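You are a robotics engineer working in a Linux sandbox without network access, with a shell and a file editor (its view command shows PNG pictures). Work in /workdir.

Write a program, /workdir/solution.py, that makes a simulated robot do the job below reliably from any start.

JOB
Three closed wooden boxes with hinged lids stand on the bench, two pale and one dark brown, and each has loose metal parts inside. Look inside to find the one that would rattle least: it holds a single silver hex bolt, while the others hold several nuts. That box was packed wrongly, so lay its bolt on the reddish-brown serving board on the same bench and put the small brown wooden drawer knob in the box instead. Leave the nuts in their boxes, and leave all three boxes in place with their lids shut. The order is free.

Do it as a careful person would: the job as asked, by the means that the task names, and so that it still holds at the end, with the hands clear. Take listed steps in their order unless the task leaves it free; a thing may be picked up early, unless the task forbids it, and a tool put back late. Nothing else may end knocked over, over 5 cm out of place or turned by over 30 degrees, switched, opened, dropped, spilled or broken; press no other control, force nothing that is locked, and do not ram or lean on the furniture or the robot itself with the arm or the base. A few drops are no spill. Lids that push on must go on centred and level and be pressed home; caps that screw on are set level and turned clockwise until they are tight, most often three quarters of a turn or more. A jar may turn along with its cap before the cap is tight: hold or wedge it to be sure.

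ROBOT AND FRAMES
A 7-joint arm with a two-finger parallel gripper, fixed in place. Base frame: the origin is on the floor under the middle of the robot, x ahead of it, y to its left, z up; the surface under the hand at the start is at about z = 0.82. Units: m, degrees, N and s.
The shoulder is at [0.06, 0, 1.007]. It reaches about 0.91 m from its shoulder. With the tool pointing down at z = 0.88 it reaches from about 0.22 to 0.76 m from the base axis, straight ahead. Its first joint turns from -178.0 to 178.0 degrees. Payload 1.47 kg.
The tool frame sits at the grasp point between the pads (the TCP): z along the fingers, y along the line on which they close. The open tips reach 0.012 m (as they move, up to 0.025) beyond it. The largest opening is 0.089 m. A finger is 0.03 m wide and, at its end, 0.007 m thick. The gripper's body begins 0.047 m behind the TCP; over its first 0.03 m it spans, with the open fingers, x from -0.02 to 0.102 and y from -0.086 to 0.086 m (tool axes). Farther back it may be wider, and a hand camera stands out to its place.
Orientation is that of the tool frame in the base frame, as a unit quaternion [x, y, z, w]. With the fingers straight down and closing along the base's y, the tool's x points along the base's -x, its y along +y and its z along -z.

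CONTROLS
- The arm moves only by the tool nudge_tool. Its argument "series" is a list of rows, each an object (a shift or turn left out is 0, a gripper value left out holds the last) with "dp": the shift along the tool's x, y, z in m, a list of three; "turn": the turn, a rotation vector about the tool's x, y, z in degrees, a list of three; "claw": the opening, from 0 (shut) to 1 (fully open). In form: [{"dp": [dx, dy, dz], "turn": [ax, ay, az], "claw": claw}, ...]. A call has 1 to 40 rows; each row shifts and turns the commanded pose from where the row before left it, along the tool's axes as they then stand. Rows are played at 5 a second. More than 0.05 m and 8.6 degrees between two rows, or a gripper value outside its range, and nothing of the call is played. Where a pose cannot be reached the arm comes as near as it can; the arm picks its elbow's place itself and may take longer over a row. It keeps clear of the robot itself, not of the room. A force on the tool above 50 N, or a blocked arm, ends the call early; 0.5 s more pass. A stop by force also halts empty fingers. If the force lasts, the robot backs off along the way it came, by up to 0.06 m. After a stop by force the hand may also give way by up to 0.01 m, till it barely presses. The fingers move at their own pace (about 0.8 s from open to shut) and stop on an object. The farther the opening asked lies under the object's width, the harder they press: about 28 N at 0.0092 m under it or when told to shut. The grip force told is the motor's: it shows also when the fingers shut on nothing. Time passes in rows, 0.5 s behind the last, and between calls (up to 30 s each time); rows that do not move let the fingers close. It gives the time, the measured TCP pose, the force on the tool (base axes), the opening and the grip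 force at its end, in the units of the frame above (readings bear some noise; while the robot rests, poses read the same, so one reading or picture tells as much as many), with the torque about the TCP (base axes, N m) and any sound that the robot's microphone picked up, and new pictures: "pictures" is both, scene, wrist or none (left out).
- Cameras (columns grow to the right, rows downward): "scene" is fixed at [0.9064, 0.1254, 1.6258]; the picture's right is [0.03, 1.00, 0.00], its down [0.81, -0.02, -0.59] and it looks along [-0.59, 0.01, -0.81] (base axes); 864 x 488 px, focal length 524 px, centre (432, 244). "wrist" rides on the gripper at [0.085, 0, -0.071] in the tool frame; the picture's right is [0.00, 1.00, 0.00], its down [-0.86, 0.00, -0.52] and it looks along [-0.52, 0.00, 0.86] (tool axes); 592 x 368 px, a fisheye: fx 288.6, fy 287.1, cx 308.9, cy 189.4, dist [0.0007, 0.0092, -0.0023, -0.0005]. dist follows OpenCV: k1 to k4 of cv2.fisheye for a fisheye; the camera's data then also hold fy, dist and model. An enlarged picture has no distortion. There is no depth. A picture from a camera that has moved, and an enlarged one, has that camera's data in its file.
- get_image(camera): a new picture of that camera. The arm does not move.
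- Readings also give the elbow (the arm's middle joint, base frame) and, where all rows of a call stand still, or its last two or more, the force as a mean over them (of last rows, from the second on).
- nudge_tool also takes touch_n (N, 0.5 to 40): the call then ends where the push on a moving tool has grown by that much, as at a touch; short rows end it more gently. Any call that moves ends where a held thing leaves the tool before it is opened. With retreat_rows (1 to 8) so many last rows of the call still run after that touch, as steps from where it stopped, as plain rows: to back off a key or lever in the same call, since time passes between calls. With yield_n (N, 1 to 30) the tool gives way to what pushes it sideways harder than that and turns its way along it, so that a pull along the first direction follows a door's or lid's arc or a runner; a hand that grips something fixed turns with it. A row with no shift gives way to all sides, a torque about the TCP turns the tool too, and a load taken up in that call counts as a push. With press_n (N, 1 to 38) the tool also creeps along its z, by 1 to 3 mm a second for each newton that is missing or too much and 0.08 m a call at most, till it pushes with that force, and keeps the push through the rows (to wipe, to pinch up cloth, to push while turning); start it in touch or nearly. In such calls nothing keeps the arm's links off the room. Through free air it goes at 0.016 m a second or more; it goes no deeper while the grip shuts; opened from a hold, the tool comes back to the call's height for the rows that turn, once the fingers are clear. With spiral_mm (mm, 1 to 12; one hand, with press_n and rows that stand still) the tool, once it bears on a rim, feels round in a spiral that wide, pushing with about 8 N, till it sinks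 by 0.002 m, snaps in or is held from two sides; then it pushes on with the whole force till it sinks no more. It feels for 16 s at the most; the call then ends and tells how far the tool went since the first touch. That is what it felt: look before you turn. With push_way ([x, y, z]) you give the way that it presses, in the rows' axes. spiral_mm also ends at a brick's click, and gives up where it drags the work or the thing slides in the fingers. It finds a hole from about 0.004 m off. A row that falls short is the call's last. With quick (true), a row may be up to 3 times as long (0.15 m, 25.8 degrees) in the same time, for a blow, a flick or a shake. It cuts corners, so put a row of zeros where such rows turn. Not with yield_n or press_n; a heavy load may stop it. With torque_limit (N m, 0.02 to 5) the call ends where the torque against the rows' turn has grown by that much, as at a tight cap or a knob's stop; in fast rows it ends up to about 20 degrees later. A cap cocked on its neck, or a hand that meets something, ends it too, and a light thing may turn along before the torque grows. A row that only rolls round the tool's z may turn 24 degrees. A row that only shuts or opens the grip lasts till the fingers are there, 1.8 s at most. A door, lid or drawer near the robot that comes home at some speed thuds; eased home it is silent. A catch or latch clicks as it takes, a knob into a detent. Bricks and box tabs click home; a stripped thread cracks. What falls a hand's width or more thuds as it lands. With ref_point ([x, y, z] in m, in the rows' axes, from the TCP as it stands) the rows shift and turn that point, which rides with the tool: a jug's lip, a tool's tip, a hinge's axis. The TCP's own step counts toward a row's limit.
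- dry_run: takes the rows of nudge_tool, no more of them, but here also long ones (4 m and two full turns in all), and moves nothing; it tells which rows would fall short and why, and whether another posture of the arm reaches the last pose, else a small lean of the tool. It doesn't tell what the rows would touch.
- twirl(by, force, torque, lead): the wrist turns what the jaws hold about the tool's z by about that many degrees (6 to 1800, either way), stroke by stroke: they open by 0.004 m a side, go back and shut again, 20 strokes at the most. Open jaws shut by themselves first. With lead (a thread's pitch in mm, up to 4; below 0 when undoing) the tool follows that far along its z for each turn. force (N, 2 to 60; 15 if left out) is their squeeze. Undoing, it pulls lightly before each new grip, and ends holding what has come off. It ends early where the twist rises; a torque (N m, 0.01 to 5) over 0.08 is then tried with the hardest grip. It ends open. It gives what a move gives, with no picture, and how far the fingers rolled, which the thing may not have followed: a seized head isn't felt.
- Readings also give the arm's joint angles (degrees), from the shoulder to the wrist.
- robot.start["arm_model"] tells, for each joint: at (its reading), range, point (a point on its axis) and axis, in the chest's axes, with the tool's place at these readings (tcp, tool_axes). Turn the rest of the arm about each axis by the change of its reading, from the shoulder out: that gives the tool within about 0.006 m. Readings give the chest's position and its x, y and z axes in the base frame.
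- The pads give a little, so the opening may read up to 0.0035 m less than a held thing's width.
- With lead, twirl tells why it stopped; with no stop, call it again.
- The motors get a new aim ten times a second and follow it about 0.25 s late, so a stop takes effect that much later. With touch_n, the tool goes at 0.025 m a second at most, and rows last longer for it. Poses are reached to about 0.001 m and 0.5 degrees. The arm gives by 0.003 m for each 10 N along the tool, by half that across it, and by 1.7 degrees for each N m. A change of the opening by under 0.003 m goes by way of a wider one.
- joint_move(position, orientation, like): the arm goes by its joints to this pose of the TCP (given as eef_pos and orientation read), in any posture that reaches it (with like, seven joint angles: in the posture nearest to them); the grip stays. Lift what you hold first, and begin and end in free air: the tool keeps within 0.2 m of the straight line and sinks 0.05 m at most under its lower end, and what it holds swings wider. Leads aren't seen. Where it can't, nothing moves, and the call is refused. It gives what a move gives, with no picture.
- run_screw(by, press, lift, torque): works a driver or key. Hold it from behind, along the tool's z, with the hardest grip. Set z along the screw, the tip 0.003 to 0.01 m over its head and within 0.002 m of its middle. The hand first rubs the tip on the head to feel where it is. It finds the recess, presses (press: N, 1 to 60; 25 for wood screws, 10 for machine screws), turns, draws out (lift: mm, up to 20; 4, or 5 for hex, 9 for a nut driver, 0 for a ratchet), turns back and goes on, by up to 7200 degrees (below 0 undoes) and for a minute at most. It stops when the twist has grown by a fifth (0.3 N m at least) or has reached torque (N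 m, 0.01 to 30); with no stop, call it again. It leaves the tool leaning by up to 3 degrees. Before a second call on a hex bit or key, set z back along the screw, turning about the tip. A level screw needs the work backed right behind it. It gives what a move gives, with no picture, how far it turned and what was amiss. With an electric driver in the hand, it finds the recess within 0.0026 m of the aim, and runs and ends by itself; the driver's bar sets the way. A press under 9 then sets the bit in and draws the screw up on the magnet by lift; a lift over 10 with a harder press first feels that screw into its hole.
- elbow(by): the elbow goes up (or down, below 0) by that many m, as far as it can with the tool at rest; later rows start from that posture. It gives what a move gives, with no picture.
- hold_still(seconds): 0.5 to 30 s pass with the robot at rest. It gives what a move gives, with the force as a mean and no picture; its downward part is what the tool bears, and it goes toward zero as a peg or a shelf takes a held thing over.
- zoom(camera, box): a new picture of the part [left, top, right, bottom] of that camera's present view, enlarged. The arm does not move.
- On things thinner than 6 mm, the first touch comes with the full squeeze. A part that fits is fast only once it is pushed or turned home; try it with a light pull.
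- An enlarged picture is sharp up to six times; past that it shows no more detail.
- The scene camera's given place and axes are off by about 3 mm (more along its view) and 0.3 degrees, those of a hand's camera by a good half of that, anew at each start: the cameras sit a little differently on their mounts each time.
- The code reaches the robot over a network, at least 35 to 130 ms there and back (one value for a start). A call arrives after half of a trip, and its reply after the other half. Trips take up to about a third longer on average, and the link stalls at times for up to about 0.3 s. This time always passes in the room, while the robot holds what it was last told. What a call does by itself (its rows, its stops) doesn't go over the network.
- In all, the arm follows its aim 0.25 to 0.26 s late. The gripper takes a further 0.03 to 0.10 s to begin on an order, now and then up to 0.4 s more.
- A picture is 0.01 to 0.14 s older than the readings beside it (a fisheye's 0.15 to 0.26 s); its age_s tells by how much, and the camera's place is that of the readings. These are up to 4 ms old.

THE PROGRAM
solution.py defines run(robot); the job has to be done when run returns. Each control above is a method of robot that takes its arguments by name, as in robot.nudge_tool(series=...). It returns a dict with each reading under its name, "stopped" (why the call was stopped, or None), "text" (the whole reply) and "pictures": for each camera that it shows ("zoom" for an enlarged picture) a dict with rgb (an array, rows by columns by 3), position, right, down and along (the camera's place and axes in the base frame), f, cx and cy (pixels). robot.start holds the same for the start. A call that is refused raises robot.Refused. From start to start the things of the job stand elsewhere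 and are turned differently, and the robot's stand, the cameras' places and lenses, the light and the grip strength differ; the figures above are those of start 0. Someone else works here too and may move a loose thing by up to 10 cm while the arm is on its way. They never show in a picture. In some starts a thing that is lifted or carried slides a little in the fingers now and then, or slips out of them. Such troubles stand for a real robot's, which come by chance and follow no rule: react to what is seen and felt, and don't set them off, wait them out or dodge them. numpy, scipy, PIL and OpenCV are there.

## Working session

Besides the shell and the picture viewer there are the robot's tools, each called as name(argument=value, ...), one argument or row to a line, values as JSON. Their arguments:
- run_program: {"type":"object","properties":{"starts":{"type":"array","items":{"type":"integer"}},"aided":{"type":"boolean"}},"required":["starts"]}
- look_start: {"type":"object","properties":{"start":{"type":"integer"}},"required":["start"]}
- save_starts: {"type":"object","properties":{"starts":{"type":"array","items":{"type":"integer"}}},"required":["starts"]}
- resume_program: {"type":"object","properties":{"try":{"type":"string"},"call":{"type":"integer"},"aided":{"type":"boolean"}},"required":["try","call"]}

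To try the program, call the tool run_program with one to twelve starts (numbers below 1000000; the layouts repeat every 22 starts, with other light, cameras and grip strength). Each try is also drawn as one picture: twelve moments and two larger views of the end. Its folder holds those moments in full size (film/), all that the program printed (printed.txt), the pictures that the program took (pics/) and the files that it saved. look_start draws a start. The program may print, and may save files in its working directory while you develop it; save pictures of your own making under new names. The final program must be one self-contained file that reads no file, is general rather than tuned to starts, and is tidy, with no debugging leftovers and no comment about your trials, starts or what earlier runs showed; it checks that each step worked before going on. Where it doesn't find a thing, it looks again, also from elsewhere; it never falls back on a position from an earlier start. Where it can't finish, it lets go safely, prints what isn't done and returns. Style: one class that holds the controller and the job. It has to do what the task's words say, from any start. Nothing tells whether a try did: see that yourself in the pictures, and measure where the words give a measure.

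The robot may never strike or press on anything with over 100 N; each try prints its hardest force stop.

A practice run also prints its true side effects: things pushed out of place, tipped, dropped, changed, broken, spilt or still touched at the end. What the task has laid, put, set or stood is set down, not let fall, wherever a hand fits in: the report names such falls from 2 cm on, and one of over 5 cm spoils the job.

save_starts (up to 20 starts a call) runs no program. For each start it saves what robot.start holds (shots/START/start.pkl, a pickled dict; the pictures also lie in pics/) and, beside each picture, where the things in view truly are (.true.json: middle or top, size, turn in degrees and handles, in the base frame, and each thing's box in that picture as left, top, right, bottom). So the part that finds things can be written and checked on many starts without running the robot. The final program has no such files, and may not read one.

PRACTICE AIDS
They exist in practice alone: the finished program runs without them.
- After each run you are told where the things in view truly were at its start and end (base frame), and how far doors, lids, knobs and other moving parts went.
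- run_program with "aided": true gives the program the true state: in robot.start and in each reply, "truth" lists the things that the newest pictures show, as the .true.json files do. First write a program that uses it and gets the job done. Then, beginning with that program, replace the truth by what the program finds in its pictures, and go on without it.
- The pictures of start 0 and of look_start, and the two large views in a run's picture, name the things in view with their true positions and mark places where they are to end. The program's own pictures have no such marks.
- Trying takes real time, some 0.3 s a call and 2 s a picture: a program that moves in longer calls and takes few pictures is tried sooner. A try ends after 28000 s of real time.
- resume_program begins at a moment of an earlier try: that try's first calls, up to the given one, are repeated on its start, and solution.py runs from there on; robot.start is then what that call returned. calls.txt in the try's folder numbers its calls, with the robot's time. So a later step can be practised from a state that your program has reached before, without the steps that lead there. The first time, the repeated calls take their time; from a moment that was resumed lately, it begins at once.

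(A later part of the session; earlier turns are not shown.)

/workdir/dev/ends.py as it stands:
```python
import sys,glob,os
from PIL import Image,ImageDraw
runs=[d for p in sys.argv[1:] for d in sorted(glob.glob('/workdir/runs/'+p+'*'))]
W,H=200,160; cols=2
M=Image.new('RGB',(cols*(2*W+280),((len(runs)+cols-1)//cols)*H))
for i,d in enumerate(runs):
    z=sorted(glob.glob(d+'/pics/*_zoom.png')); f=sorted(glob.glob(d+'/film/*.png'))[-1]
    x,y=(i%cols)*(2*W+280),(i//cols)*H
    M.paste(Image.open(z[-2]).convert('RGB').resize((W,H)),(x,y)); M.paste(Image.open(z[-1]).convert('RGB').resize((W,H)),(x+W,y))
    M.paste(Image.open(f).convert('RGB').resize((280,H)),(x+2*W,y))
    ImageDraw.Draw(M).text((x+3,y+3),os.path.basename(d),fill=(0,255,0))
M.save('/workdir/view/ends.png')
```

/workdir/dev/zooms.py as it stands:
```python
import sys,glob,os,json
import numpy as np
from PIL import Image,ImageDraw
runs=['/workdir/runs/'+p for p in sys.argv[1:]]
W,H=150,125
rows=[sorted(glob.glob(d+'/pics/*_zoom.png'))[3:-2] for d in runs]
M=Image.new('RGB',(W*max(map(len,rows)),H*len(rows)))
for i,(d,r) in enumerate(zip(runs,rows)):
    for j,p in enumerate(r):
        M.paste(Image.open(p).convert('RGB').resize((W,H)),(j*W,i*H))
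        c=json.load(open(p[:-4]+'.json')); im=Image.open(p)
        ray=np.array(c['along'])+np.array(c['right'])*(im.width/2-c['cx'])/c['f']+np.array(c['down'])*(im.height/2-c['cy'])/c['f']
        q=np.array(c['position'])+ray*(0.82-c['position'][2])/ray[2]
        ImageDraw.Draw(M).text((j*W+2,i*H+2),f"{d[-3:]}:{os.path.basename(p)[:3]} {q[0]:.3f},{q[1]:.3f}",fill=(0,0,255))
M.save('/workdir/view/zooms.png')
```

run_program(
  starts=[4817,20533,77102,130964,251378,333019,478245,590711,712486,905632],
)

```text
start 4817: the program ran to its end; ended at 159 s after 98 calls; force stops 0; side effects: none; picture: runs/028_start4817/film.png
truly, at the start (base frame, m): hinged box lid middle [0.469, 0.22, 0.886], turned to -0.0 degrees (shut 0.0, open 100.0); serving board middle [0.573, 0.031, 0.828], turned -78.0 degrees; drawer knob middle [0.646, 0.153, 0.837], turned 43.0 degrees; hinged box middle [0.47, 0.22, 0.85], turned -90.0 degrees
truly, at the end (base frame, m): hinged box lid middle [0.47, 0.22, 0.886], turned to -0.0 degrees (shut 0.0, open 100.0); hex bolt middle [0.549, 0.029, 0.841], turned -119.0 degrees; serving board middle [0.573, 0.031, 0.828], turned -78.0 degrees; hinged box middle [0.471, 0.22, 0.85], turned -90.0 degrees; hinged box lid middle [0.469, 0.44, 0.886], turned to -0.0 degrees (shut 0.0, open 100.0); hinged box middle [0.47, 0.44, 0.85], turned -90.0 degrees; hinged box lid middle [0.669, 0.39, 0.886], turned to -0.0 degrees (shut 0.0, open 100.0); hinged box middle [0.67, 0.39, 0.85], turned -90.0 degrees
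truly, parts that move: hinged box lid turns from 0 (shut) to 100 (open) degrees: -0 at the start, -0 to -0 on the way, -0 at the end; hinged box lid turns from 0 (shut) to 100 (open) degrees: -0 at the start, -0 to -0 on the way, -0 at the end; hinged box lid turns from 0 (shut) to 100 (open) degrees: -0 at the start, -0 to -0 on the way, -0 at the end; hinged box lid turns from 0 (shut) to 100 (open) degrees: -0 at the start, -0 to -0 on the way, -0 at the end; third bench vice jaw slides from 0 (shut) to 60 (open) mm: 6 at the start, 6 to 6 on the way, 6 at the end; third bench vice handle turns from 0 (shut) to 5400 (open) degrees: 540 at the start, 540 to 540 on the way, 540 at the end; hinged box lid turns from 0 (shut) to 100 (open) degrees: 97.4 at the start, 97.4 to 97.7 on the way, 97.7 at the end; hinged box lid turns from 0 (shut) to 100 (open) degrees: 97.6 at the start, 97.6 to 97.6 on the way, 97.6 at the end
Trouble: the fingers met something on their way to the knob
Trouble: the knob slipped out of the fingers
The job is done.

start 20533: the program ran to its end; ended at 151 s after 88 calls; force stops 0; side effects: none; picture: runs/028_start20533/film.png
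truly, at the start (base frame, m): hinged box lid middle [0.469, 0.32, 0.886], turned to -0.0 degrees (shut 0.0, open 100.0); serving board middle [0.571, 0.131, 0.828], turned -76.0 degrees; drawer knob middle [0.725, 0.317, 0.837], turned -99.0 degrees; hinged box middle [0.47, 0.32, 0.85], turned -90.0 degrees; hinged box lid middle [0.469, 0.54, 0.886], turned to -0.0 degrees (shut 0.0, open 100.0); hinged box lid middle [0.669, 0.49, 0.886], turned to -0.0 degrees (shut 0.0, open 100.0); hinged box middle [0.47, 0.54, 0.85], turned -90.0 degrees; hinged box middle [0.67, 0.49, 0.85], turned -90.0 degrees
truly, at the end (base frame, m): hinged box lid middle [0.467, 0.324, 0.886], turned to -0.0 degrees (shut 0.0, open 100.0); hex bolt middle [0.549, 0.128, 0.841], turned -118.0 degrees; serving board middle [0.571, 0.131, 0.828], turned -76.0 degrees; hinged box middle [0.469, 0.323, 0.85], turned -91.0 degrees; hinged box lid middle [0.469, 0.54, 0.886], turned to -0.0 degrees (shut 0.0, open 100.0); third bench vice jaw middle [0.346, -0.01, 0.788], slid to 0.006 (shut 0.0, open 0.06); hinged box middle [0.47, 0.54, 0.85], turned -90.0 degrees; third bench vice handle middle [0.298, -0.01, 0.78], turned to 540.0 degrees (shut 0.0, open 5400.0); hinged box lid middle [0.669, 0.49, 0.886], turned to -0.0 degrees (shut 0.0, open 100.0)
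truly, parts that move: hinged box lid turns from 0 (shut) to 100 (open) degrees: -0 at the start, -0 to -0 on the way, -0 at the end; hinged box lid turns from 0 (shut) to 100 (open) degrees: -0 at the start, -0 to -0 on the way, -0 at the end; hinged box lid turns from 0 (shut) to 100 (open) degrees: -0 at the start, -0 to -0 on the way, -0 at the end; third bench vice jaw slides from 0 (shut) to 60 (open) mm: 6 at the start, 6 to 6 on the way, 6 at the end; third bench vice handle turns from 0 (shut) to 5400 (open) degrees: 540 at the start, 540 to 540 on the way, 540 at the end; hinged box lid turns from 0 (shut) to 100 (open) degrees: 97.9 at the start, 97.8 to 98 on the way, 98 at the end; hinged box lid turns from 0 (shut) to 100 (open) degrees: 97.9 at the start, 97.9 to 97.9 on the way, 97.9 at the end; hinged box lid turns from 0 (shut) to 100 (open) degrees: -0 at the start, -0 to -0 on the way, -0 at the end
The job is done.

start 77102: the program ran to its end; ended at 186 s after 105 calls; force stops 0; side effects: none; picture: runs/028_start77102/film.png
truly, at the start (base frame, m): hinged box lid middle [0.469, 0.32, 0.886], turned to -0.0 degrees (shut 0.0, open 100.0); serving board middle [0.534, 0.093, 0.828], turned 87.0 degrees; drawer knob middle [0.582, 0.243, 0.837], turned -162.0 degrees
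truly, at the end (base frame, m): hinged box lid middle [0.471, 0.321, 0.886], turned to -0.0 degrees (shut 0.0, open 100.0); hex bolt middle [0.556, 0.093, 0.841], turned -118.0 degrees; serving board middle [0.534, 0.093, 0.828], turned 87.0 degrees; hinged box middle [0.472, 0.321, 0.85], turned -91.0 degrees; hinged box lid middle [0.469, 0.54, 0.886], turned to -0.0 degrees (shut 0.0, open 100.0); third bench vice jaw middle [0.346, -0.01, 0.788], slid to 0.006 (shut 0.0, open 0.06); hinged box middle [0.47, 0.54, 0.85], turned -90.0 degrees; third bench vice handle middle [0.298, -0.01, 0.78], turned to 540.0 degrees (shut 0.0, open 5400.0); hinged box lid middle [0.669, 0.49, 0.886], turned to -0.0 degrees (shut 0.0, open 100.0)
truly, parts that move: hinged box lid turns from 0 (shut) to 100 (open) degrees: -0 at the start, -0 to 100 on the way, -0 at the end; hinged box lid turns from 0 (shut) to 100 (open) degrees: -0 at the start, -0 to -0 on the way, 0 at the end; hinged box lid turns from 0 (shut) to 100 (open) degrees: -0 at the start, -0 to -0 on the way, -0 at the end; hinged box lid turns from 0 (shut) to 100 (open) degrees: -0 at the start, -0 to -0 on the way, -0 at the end; third bench vice jaw slides from 0 (shut) to 60 (open) mm: 6 at the start, 6 to 6 on the way, 6 at the end; third bench vice handle turns from 0 (shut) to 5400 (open) degrees: 540 at the start, 540 to 540 on the way, 540 at the end; hinged box lid turns from 0 (shut) to 100 (open) degrees: 98.6 at the start, 98.6 to 98.6 on the way, 98.6 at the end; hinged box lid turns from 0 (shut) to 100 (open) degrees: 99.9 at the start, 99.9 to 100 on the way, 100 at the end
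The job is done.

start 130964: the program ran to its end; ended at 159 s after 86 calls; force stops 0; side effects: none; picture: runs/028_start130964/film.png
truly, at the start (base frame, m): hinged box lid middle [0.468, 0.27, 0.886], turned to -0.0 degrees (shut 0.0, open 100.0); serving board middle [0.661, 0.066, 0.828], turned 84.0 degrees; drawer knob middle [0.58, 0.268, 0.837], turned 174.0 degrees; hinged box middle [0.47, 0.27, 0.85], turned -90.0 degrees
truly, at the end (base frame, m): hinged box lid middle [0.467, 0.273, 0.886], turned to -0.0 degrees (shut 0.0, open 100.0); hex bolt middle [0.682, 0.065, 0.841], turned -148.0 degrees; serving board middle [0.661, 0.066, 0.828], turned 84.0 degrees; hinged box middle [0.469, 0.273, 0.85], turned -91.0 degrees; hinged box lid middle [0.468, 0.49, 0.886], turned to -0.0 degrees (shut 0.0, open 100.0); hinged box middle [0.47, 0.49, 0.85], turned -90.0 degrees; hinged box lid middle [0.668, 0.44, 0.886], turned to -0.0 degrees (shut 0.0, open 100.0); hinged box middle [0.67, 0.44, 0.85], turned -90.0 degrees
truly, parts that move: hinged box lid turns from 0 (shut) to 100 (open) degrees: -0 at the start, -0 to -0 on the way, -0 at the end; hinged box lid turns from 0 (shut) to 100 (open) degrees: -0 at the start, -0 to -0 on the way, -0 at the end; hinged box lid turns from 0 (shut) to 100 (open) degrees: -0 at the start, -0 to -0 on the way, -0 at the end; hinged box lid turns from 0 (shut) to 100 (open) degrees: -0 at the start, -0 to -0 on the way, -0 at the end; third bench vice jaw slides from 0 (shut) to 60 (open) mm: 6 at the start, 6 to 6 on the way, 6 at the end; third bench vice handle turns from 0 (shut) to 5400 (open) degrees: 540 at the start, 540 to 540 on the way, 540 at the end; hinged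 box lid turns from 0 (shut) to 100 (open) degrees: -0 at the start, -0 to -0 on the way, -0 at the end; hinged box lid turns from 0 (shut) to 100 (open) degrees: 97.8 at the start, 97.8 to 97.9 on the way, 97.9 at the end
The job is done.

start 251378: the program ran to its end; ended at 186 s after 116 calls; force stops 0; side effects: none; picture: runs/028_start251378/film.png
truly, at the start (base frame, m): hinged box lid middle [0.469, 0.22, 0.886], turned to -0.0 degrees (shut 0.0, open 100.0); serving board middle [0.595, 0.011, 0.828], turned -60.0 degrees; drawer knob middle [0.592, 0.203, 0.837], turned -67.0 degrees; hinged box middle [0.47, 0.22, 0.85], turned -90.0 degrees; third bench vice jaw middle [0.346, -0.11, 0.788], slid to 0.006 (shut 0.0, open 0.06)
truly, at the end (base frame, m): hinged box lid middle [0.47, 0.222, 0.886], turned to -0.0 degrees (shut 0.0, open 100.0); hex bolt middle [0.572, 0.002, 0.841], turned -120.0 degrees; serving board middle [0.595, 0.011, 0.828], turned -60.0 degrees; hinged box middle [0.471, 0.222, 0.85], turned -90.0 degrees; hinged box lid middle [0.469, 0.44, 0.886], turned to -0.0 degrees (shut 0.0, open 100.0); hinged box middle [0.47, 0.44, 0.85], turned -90.0 degrees; hinged box lid middle [0.669, 0.39, 0.886], turned to -0.0 degrees (shut 0.0, open 100.0); hinged box middle [0.67, 0.39, 0.85], turned -90.0 degrees
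truly, parts that move: hinged box lid turns from 0 (shut) to 100 (open) degrees: -0 at the start, -0 to 99.9 on the way, -0 at the end; third bench vice jaw slides from 0 (shut) to 60 (open) mm: 6 at the start, 6 to 6 on the way, 6 at the end; hinged box lid turns from 0 (shut) to 100 (open) degrees: -0 at the start, -0 to -0 on the way, -0 at the end; hinged box lid turns from 0 (shut) to 100 (open) degrees: -0 at the start, -0 to -0 on the way, -0 at the end; hinged box lid turns from 0 (shut) to 100 (open) degrees: -0 at the start, -0 to -0 on the way, -0 at the end; third bench vice handle turns from 0 (shut) to 5400 (open) degrees: 540 at the start, 540 to 540 on the way, 540 at the end; hinged box lid turns from 0 (shut) to 100 (open) degrees: 98.6 at the start, 98.6 to 98.6 on the way, 98.6 at the end; hinged box lid turns from 0 (shut) to 100 (open) degrees: 99.8 at the start, 99.8 to 100 on the way, 100 at the end
The job is done.

start 333019: the program ran to its end; ended at 212 s after 122 calls; force stops 0; side effects: none; picture: runs/028_start333019/film.png
truly, at the start (base frame, m): hinged box lid middle [0.418, 0.27, 0.886], turned to -0.0 degrees (shut 0.0, open 100.0); serving board middle [0.547, 0.041, 0.828], turned -92.0 degrees; drawer knob middle [0.512, 0.292, 0.837], turned 167.0 degrees; hinged box middle [0.42, 0.27, 0.85], turned -90.0 degrees; hinged box lid middle [0.418, 0.49, 0.886], turned to -0.0 degrees (shut 0.0, open 100.0); hinged box middle [0.42, 0.49, 0.85], turned -90.0 degrees
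truly, at the end (base frame, m): hinged box lid middle [0.424, 0.268, 0.886], turned to -0.0 degrees (shut 0.0, open 100.0); hex bolt middle [0.526, 0.044, 0.841], turned -119.0 degrees; serving board middle [0.547, 0.041, 0.828], turned -92.0 degrees; hinged box middle [0.426, 0.268, 0.85], turned -89.0 degrees; hinged box lid middle [0.418, 0.49, 0.886], turned to -0.0 degrees (shut 0.0, open 100.0); hinged box lid middle [0.618, 0.44, 0.886], turned to -0.0 degrees (shut 0.0, open 100.0); hinged box middle [0.42, 0.49, 0.85], turned -90.0 degrees; hinged box middle [0.62, 0.44, 0.85], turned -90.0 degrees
truly, parts that move: hinged box lid turns from 0 (shut) to 100 (open) degrees: -0 at the start, -0 to -0 on the way, -0 at the end; hinged box lid turns from 0 (shut) to 100 (open) degrees: -0 at the start, -0 to -0 on the way, -0 at the end; hinged box lid turns from 0 (shut) to 100 (open) degrees: -0 at the start, -0 to -0 on the way, -0 at the end; third bench vice jaw slides from 0 (shut) to 60 (open) mm: 6 at the start, 6 to 6 on the way, 6 at the end; third bench vice handle turns from 0 (shut) to 5400 (open) degrees: 540 at the start, 540 to 540 on the way, 540 at the end; hinged box lid turns from 0 (shut) to 100 (open) degrees: 98.1 at the start, -0 to 98.1 on the way, -0 at the end; hinged box lid turns from 0 (shut) to 100 (open) degrees: 98 at the start, 98 to 98.1 on the way, 98 at the end; hinged box lid turns from 0 (shut) to 100 (open) degrees: 98.1 at the start, -0 to 98.1 on the way, -0 at the end
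The job is done.

start 478245: the program ran to its end; ended at 158 s after 89 calls; force stops 0; side effects: none; picture: runs/028_start478245/film.png
truly, at the start (base frame, m): hinged box lid middle [0.518, 0.27, 0.886], turned to -0.0 degrees (shut 0.0, open 100.0); serving board middle [0.685, 0.046, 0.828], turned 91.0 degrees; drawer knob middle [0.671, 0.305, 0.837], turned -29.0 degrees; hinged box lid middle [0.518, 0.49, 0.886], turned to -0.0 degrees (shut 0.0, open 100.0); hinged box middle [0.52, 0.27, 0.85], turned -90.0 degrees; hinged box middle [0.52, 0.49, 0.85], turned -90.0 degrees
truly, at the end (base frame, m): hinged box lid middle [0.52, 0.269, 0.886], turned to -0.0 degrees (shut 0.0, open 100.0); hex bolt middle [0.708, 0.046, 0.841], turned -118.0 degrees; serving board middle [0.685, 0.046, 0.828], turned 91.0 degrees; hinged box middle [0.522, 0.269, 0.85], turned -90.0 degrees; hinged box lid middle [0.518, 0.49, 0.886], turned to -0.0 degrees (shut 0.0, open 100.0); hinged box middle [0.52, 0.49, 0.85], turned -90.0 degrees; hinged box lid middle [0.718, 0.44, 0.886], turned to -0.0 degrees (shut 0.0, open 100.0)
truly, parts that move: hinged box lid turns from 0 (shut) to 100 (open) degrees: -0 at the start, -0 to -0 on the way, 0 at the end; hinged box lid turns from 0 (shut) to 100 (open) degrees: -0 at the start, -0 to -0 on the way, -0 at the end; hinged box lid turns from 0 (shut) to 100 (open) degrees: -0 at the start, -0 to -0 on the way, -0 at the end; third bench vice jaw slides from 0 (shut) to 60 (open) mm: 6 at the start, 6 to 6 on the way, 6 at the end; third bench vice handle turns from 0 (shut) to 5400 (open) degrees: 540 at the start, 540 to 540 on the way, 540 at the end; hinged box lid turns from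 0 (shut) to 100 (open) degrees: 97.4 at the start, 97.4 to 97.5 on the way, 97.4 at the end; hinged box lid turns from 0 (shut) to 100 (open) degrees: 97.4 at the start, 97.4 to 97.4 on the way, 97.4 at the end; hinged box lid turns from 0 (shut) to 100 (open) degrees: -0 at the start, -0 to -0 on the way, -0 at the end
The job is done.

start 590711: the program ran to its end; ended at 283 s after 167 calls; force stops 0; side effects: none; picture: runs/028_start590711/film.png
truly, at the start (base frame, m): hinged box lid middle [0.468, 0.27, 0.886], turned to -0.0 degrees (shut 0.0, open 100.0); serving board middle [0.66, 0.08, 0.828], turned 77.0 degrees; drawer knob middle [0.618, 0.281, 0.837], turned -60.0 degrees; hinged box middle [0.47, 0.27, 0.85], turned -90.0 degrees; hinged box lid middle [0.468, 0.49, 0.886], turned to -0.0 degrees (shut 0.0, open 100.0); hinged box middle [0.47, 0.49, 0.85], turned -90.0 degrees
truly, at the end (base frame, m): hinged box lid middle [0.476, 0.271, 0.886], turned to -0.0 degrees (shut 0.0, open 100.0); hex bolt middle [0.682, 0.074, 0.841], turned -119.0 degrees; serving board middle [0.66, 0.08, 0.828], turned 77.0 degrees; hinged box middle [0.477, 0.271, 0.85], turned -91.0 degrees; hinged box lid middle [0.468, 0.49, 0.886], turned to -0.0 degrees (shut 0.0, open 100.0); hinged box middle [0.47, 0.49, 0.85], turned -90.0 degrees; hinged box lid middle [0.668, 0.44, 0.886], turned to -0.0 degrees (shut 0.0, open 100.0); hinged box middle [0.67, 0.44, 0.85], turned -90.0 degrees
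truly, parts that move: hinged box lid turns from 0 (shut) to 100 (open) degrees: -0 at the start, -0 to -0 on the way, -0 at the end; hinged box lid turns from 0 (shut) to 100 (open) degrees: -0 at the start, -0 to -0 on the way, -0 at the end; hinged box lid turns from 0 (shut) to 100 (open) degrees: -0 at the start, -0 to -0 on the way, -0 at the end; third bench vice jaw slides from 0 (shut) to 60 (open) mm: 6 at the start, 6 to 6 on the way, 6 at the end; third bench vice handle turns from 0 (shut) to 5400 (open) degrees: 540 at the start, 540 to 540 on the way, 540 at the end; hinged box lid turns from 0 (shut) to 100 (open) degrees: 96.3 at the start, 96.3 to 97 on the way, 97 at the end; hinged box lid turns from 0 (shut) to 100 (open) degrees: 97 at the start, 97 to 97 on the way, 97 at the end; hinged box lid turns from 0 (shut) to 100 (open) degrees: -0 at the start, -0 to -0 on the way, -0 at the end
Trouble: the fingers did not get hold of the knob
Trouble: the knob slipped out of the fingers
The job is done.

start 712486: the program ran to its end; ended at 194 s after 120 calls; force stops 0; side effects: none; picture: runs/028_start712486/film.png
truly, at the start (base frame, m): hinged box lid middle [0.469, 0.27, 0.886], turned to -0.0 degrees (shut 0.0, open 100.0); serving board middle [0.597, 0.104, 0.828], turned -87.0 degrees; drawer knob middle [0.583, 0.254, 0.837], turned -48.0 degrees; hinged box middle [0.47, 0.27, 0.85], turned -90.0 degrees; hinged box lid middle [0.469, 0.49, 0.886], turned to -0.0 degrees (shut 0.0, open 100.0); hinged box middle [0.47, 0.49, 0.85], turned -90.0 degrees
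truly, at the end (base frame, m): hinged box lid middle [0.472, 0.271, 0.886], turned to -0.0 degrees (shut 0.0, open 100.0); hex bolt middle [0.575, 0.104, 0.841], turned -119.0 degrees; serving board middle [0.597, 0.104, 0.828], turned -87.0 degrees; hinged box middle [0.474, 0.271, 0.85], turned -91.0 degrees; hinged box lid middle [0.469, 0.49, 0.886], turned to -0.0 degrees (shut 0.0, open 100.0); hinged box middle [0.47, 0.49, 0.85], turned -90.0 degrees; hinged box lid middle [0.669, 0.44, 0.886], turned to -0.0 degrees (shut 0.0, open 100.0); hinged box middle [0.67, 0.44, 0.85], turned -90.0 degrees
truly, parts that move: hinged box lid turns from 0 (shut) to 100 (open) degrees: -0 at the start, -0 to -0 on the way, -0 at the end; hinged box lid turns from 0 (shut) to 100 (open) degrees: -0 at the start, -0 to -0 on the way, -0 at the end; hinged box lid turns from 0 (shut) to 100 (open) degrees: -0 at the start, -0 to -0 on the way, -0 at the end; third bench vice jaw slides from 0 (shut) to 60 (open) mm: 6 at the start, 6 to 6 on the way, 6 at the end; third bench vice handle turns from 0 (shut) to 5400 (open) degrees: 540 at the start, 540 to 540 on the way, 540 at the end; hinged box lid turns from 0 (shut) to 100 (open) degrees: 95 at the start, 95 to 95.1 on the way, 95.1 at the end; hinged box lid turns from 0 (shut) to 100 (open) degrees: 95 at the start, 95 to 95 on the way, 95 at the end; hinged box lid turns from 0 (shut) to 100 (open) degrees: -0 at the start, -0 to -0 on the way, -0 at the end
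Trouble: the knob slipped out of the fingers
The job is done.

start 905632: the program ran to its end; ended at 139 s after 86 calls; force stops 0; side effects: none; picture: runs/028_start905632/film.png
truly, at the start (base frame, m): hinged box lid middle [0.419, 0.27, 0.886], turned to -0.0 degrees (shut 0.0, open 100.0); serving board middle [0.489, 0.084, 0.828], turned -72.0 degrees; drawer knob middle [0.68, 0.05, 0.837], turned -28.0 degrees; serving board middle [0.533, -0.16, 0.828], turned -71.0 degrees; third bench vice jaw middle [0.296, -0.06, 0.788], slid to 0.006 (shut 0.0, open 0.06); offcut middle [0.41, -0.39, 0.838], turned -90.0 degrees; third bench vice handle middle [0.248, -0.06, 0.78], turned to 540.0 degrees (shut 0.0, open 5400.0); offcut middle [0.52, -0.39, 0.837], turned -90.0 degrees
truly, at the end (base frame, m): hinged box lid middle [0.419, 0.27, 0.886], turned to -0.0 degrees (shut 0.0, open 100.0); hex bolt middle [0.466, 0.077, 0.841], turned -120.0 degrees; serving board middle [0.489, 0.084, 0.828], turned -72.0 degrees; hinged box middle [0.421, 0.27, 0.85], turned -91.0 degrees; hinged box lid middle [0.419, 0.49, 0.886], turned to -0.0 degrees (shut 0.0, open 100.0); hinged box lid middle [0.619, 0.44, 0.886], turned to -0.0 degrees (shut 0.0, open 100.0); hinged box middle [0.42, 0.49, 0.85], turned -90.0 degrees; hinged box middle [0.62, 0.44, 0.85], turned -90.0 degrees
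truly, parts that move: hinged box lid turns from 0 (shut) to 100 (open) degrees: -0 at the start, -0 to -0 on the way, -0 at the end; third bench vice jaw slides from 0 (shut) to 60 (open) mm: 6 at the start, 6 to 6 on the way, 6 at the end; third bench vice handle turns from 0 (shut) to 5400 (open) degrees: 540 at the start, 540 to 540 on the way, 540 at the end; hinged box lid turns from 0 (shut) to 100 (open) degrees: -0 at the start, -0 to -0 on the way, -0 at the end; hinged box lid turns from 0 (shut) to 100 (open) degrees: -0 at the start, -0 to -0 on the way, -0 at the end; hinged box lid turns from 0 (shut) to 100 (open) degrees: -0 at the start, -0 to -0 on the way, -0 at the end; hinged box lid turns from 0 (shut) to 100 (open) degrees: 97.2 at the start, 97.2 to 97.4 on the way, 97.4 at the end; hinged box lid turns from 0 (shut) to 100 (open) degrees: -0 at the start, -0 to -0 on the way, -0 at the end
The job is done.
```

```bash
cd /workdir; python dev/ends.py 028; python dev/zooms.py 028_start4817 028_start590711 028_start712486; cmp solution.py runs/028_start4817/solution.py && echo same; grep -c Trouble runs/02[678]*/printed.txt | grep -v ':0'
```

```text
same
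runs/026_start100/printed.txt:1
runs/026_start103/printed.txt:1
runs/026_start105/printed.txt:1
runs/026_start108/printed.txt:1
runs/027_start112/printed.txt:1
runs/027_start114/printed.txt:1
runs/027_start115/printed.txt:2
runs/027_start116/printed.txt:1
runs/027_start118/printed.txt:1
runs/027_start120/printed.txt:1
runs/028_start4817/printed.txt:2
runs/028_start590711/printed.txt:2
runs/028_start712486/printed.txt:1
```

View /workdir/view/ends.png

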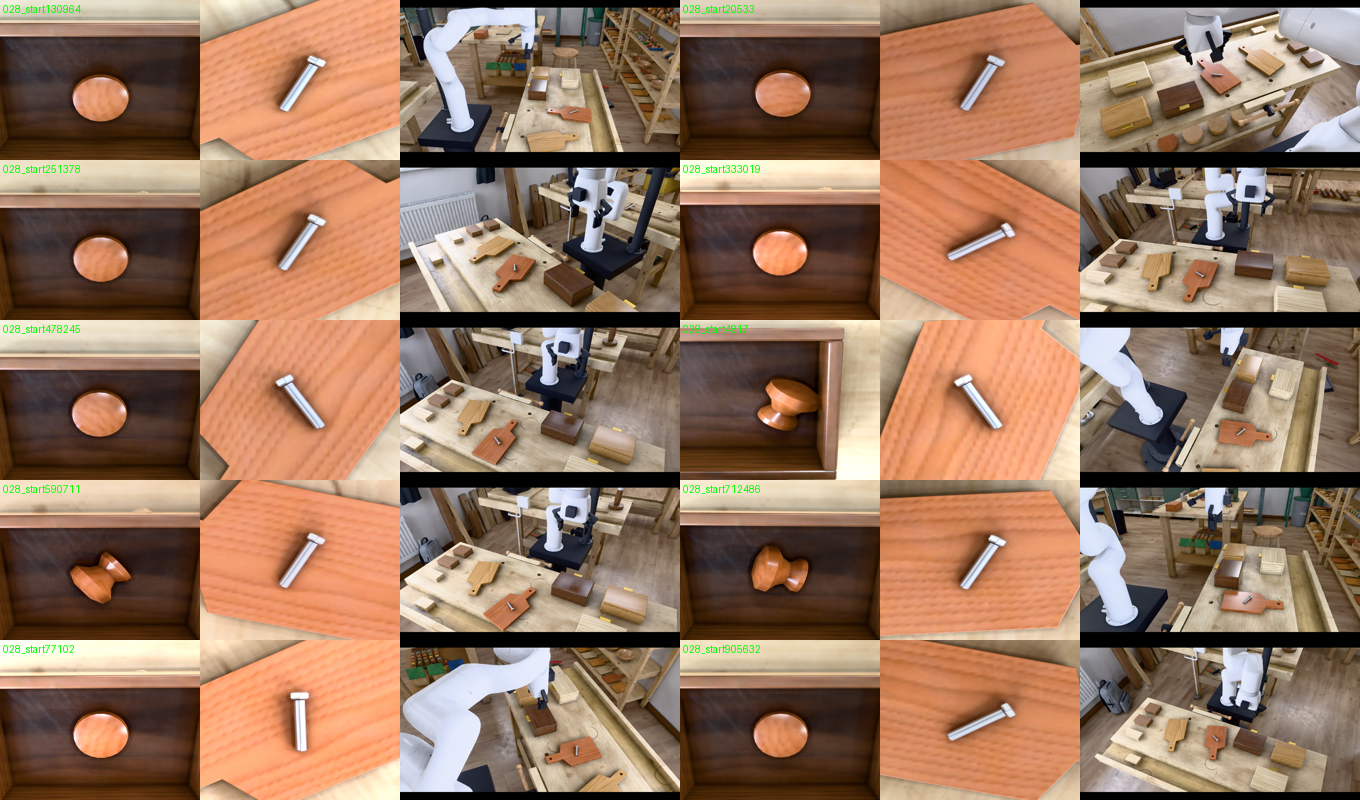

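View /workdir/view/zooms.png

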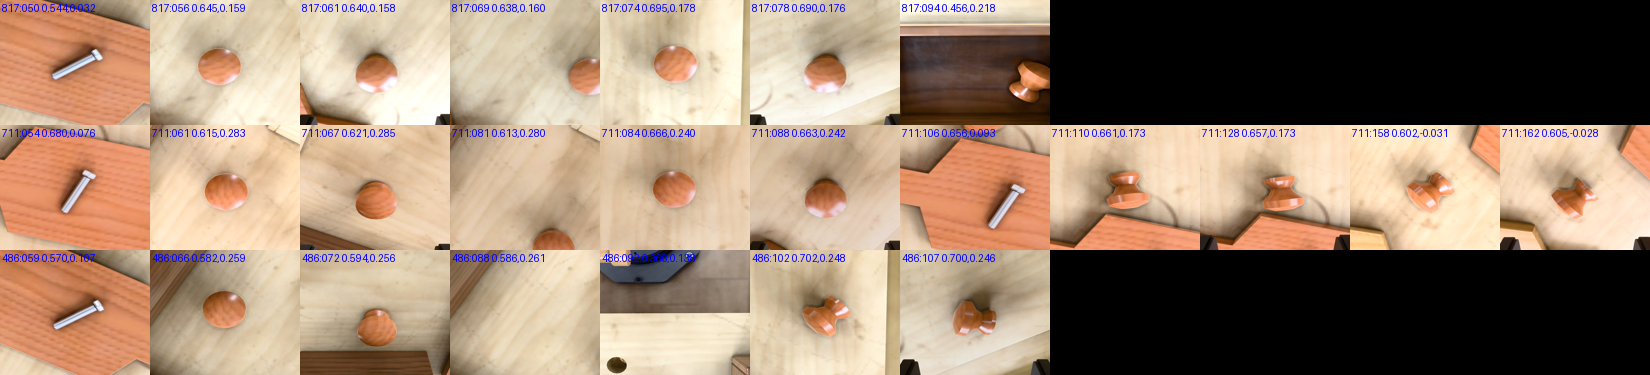

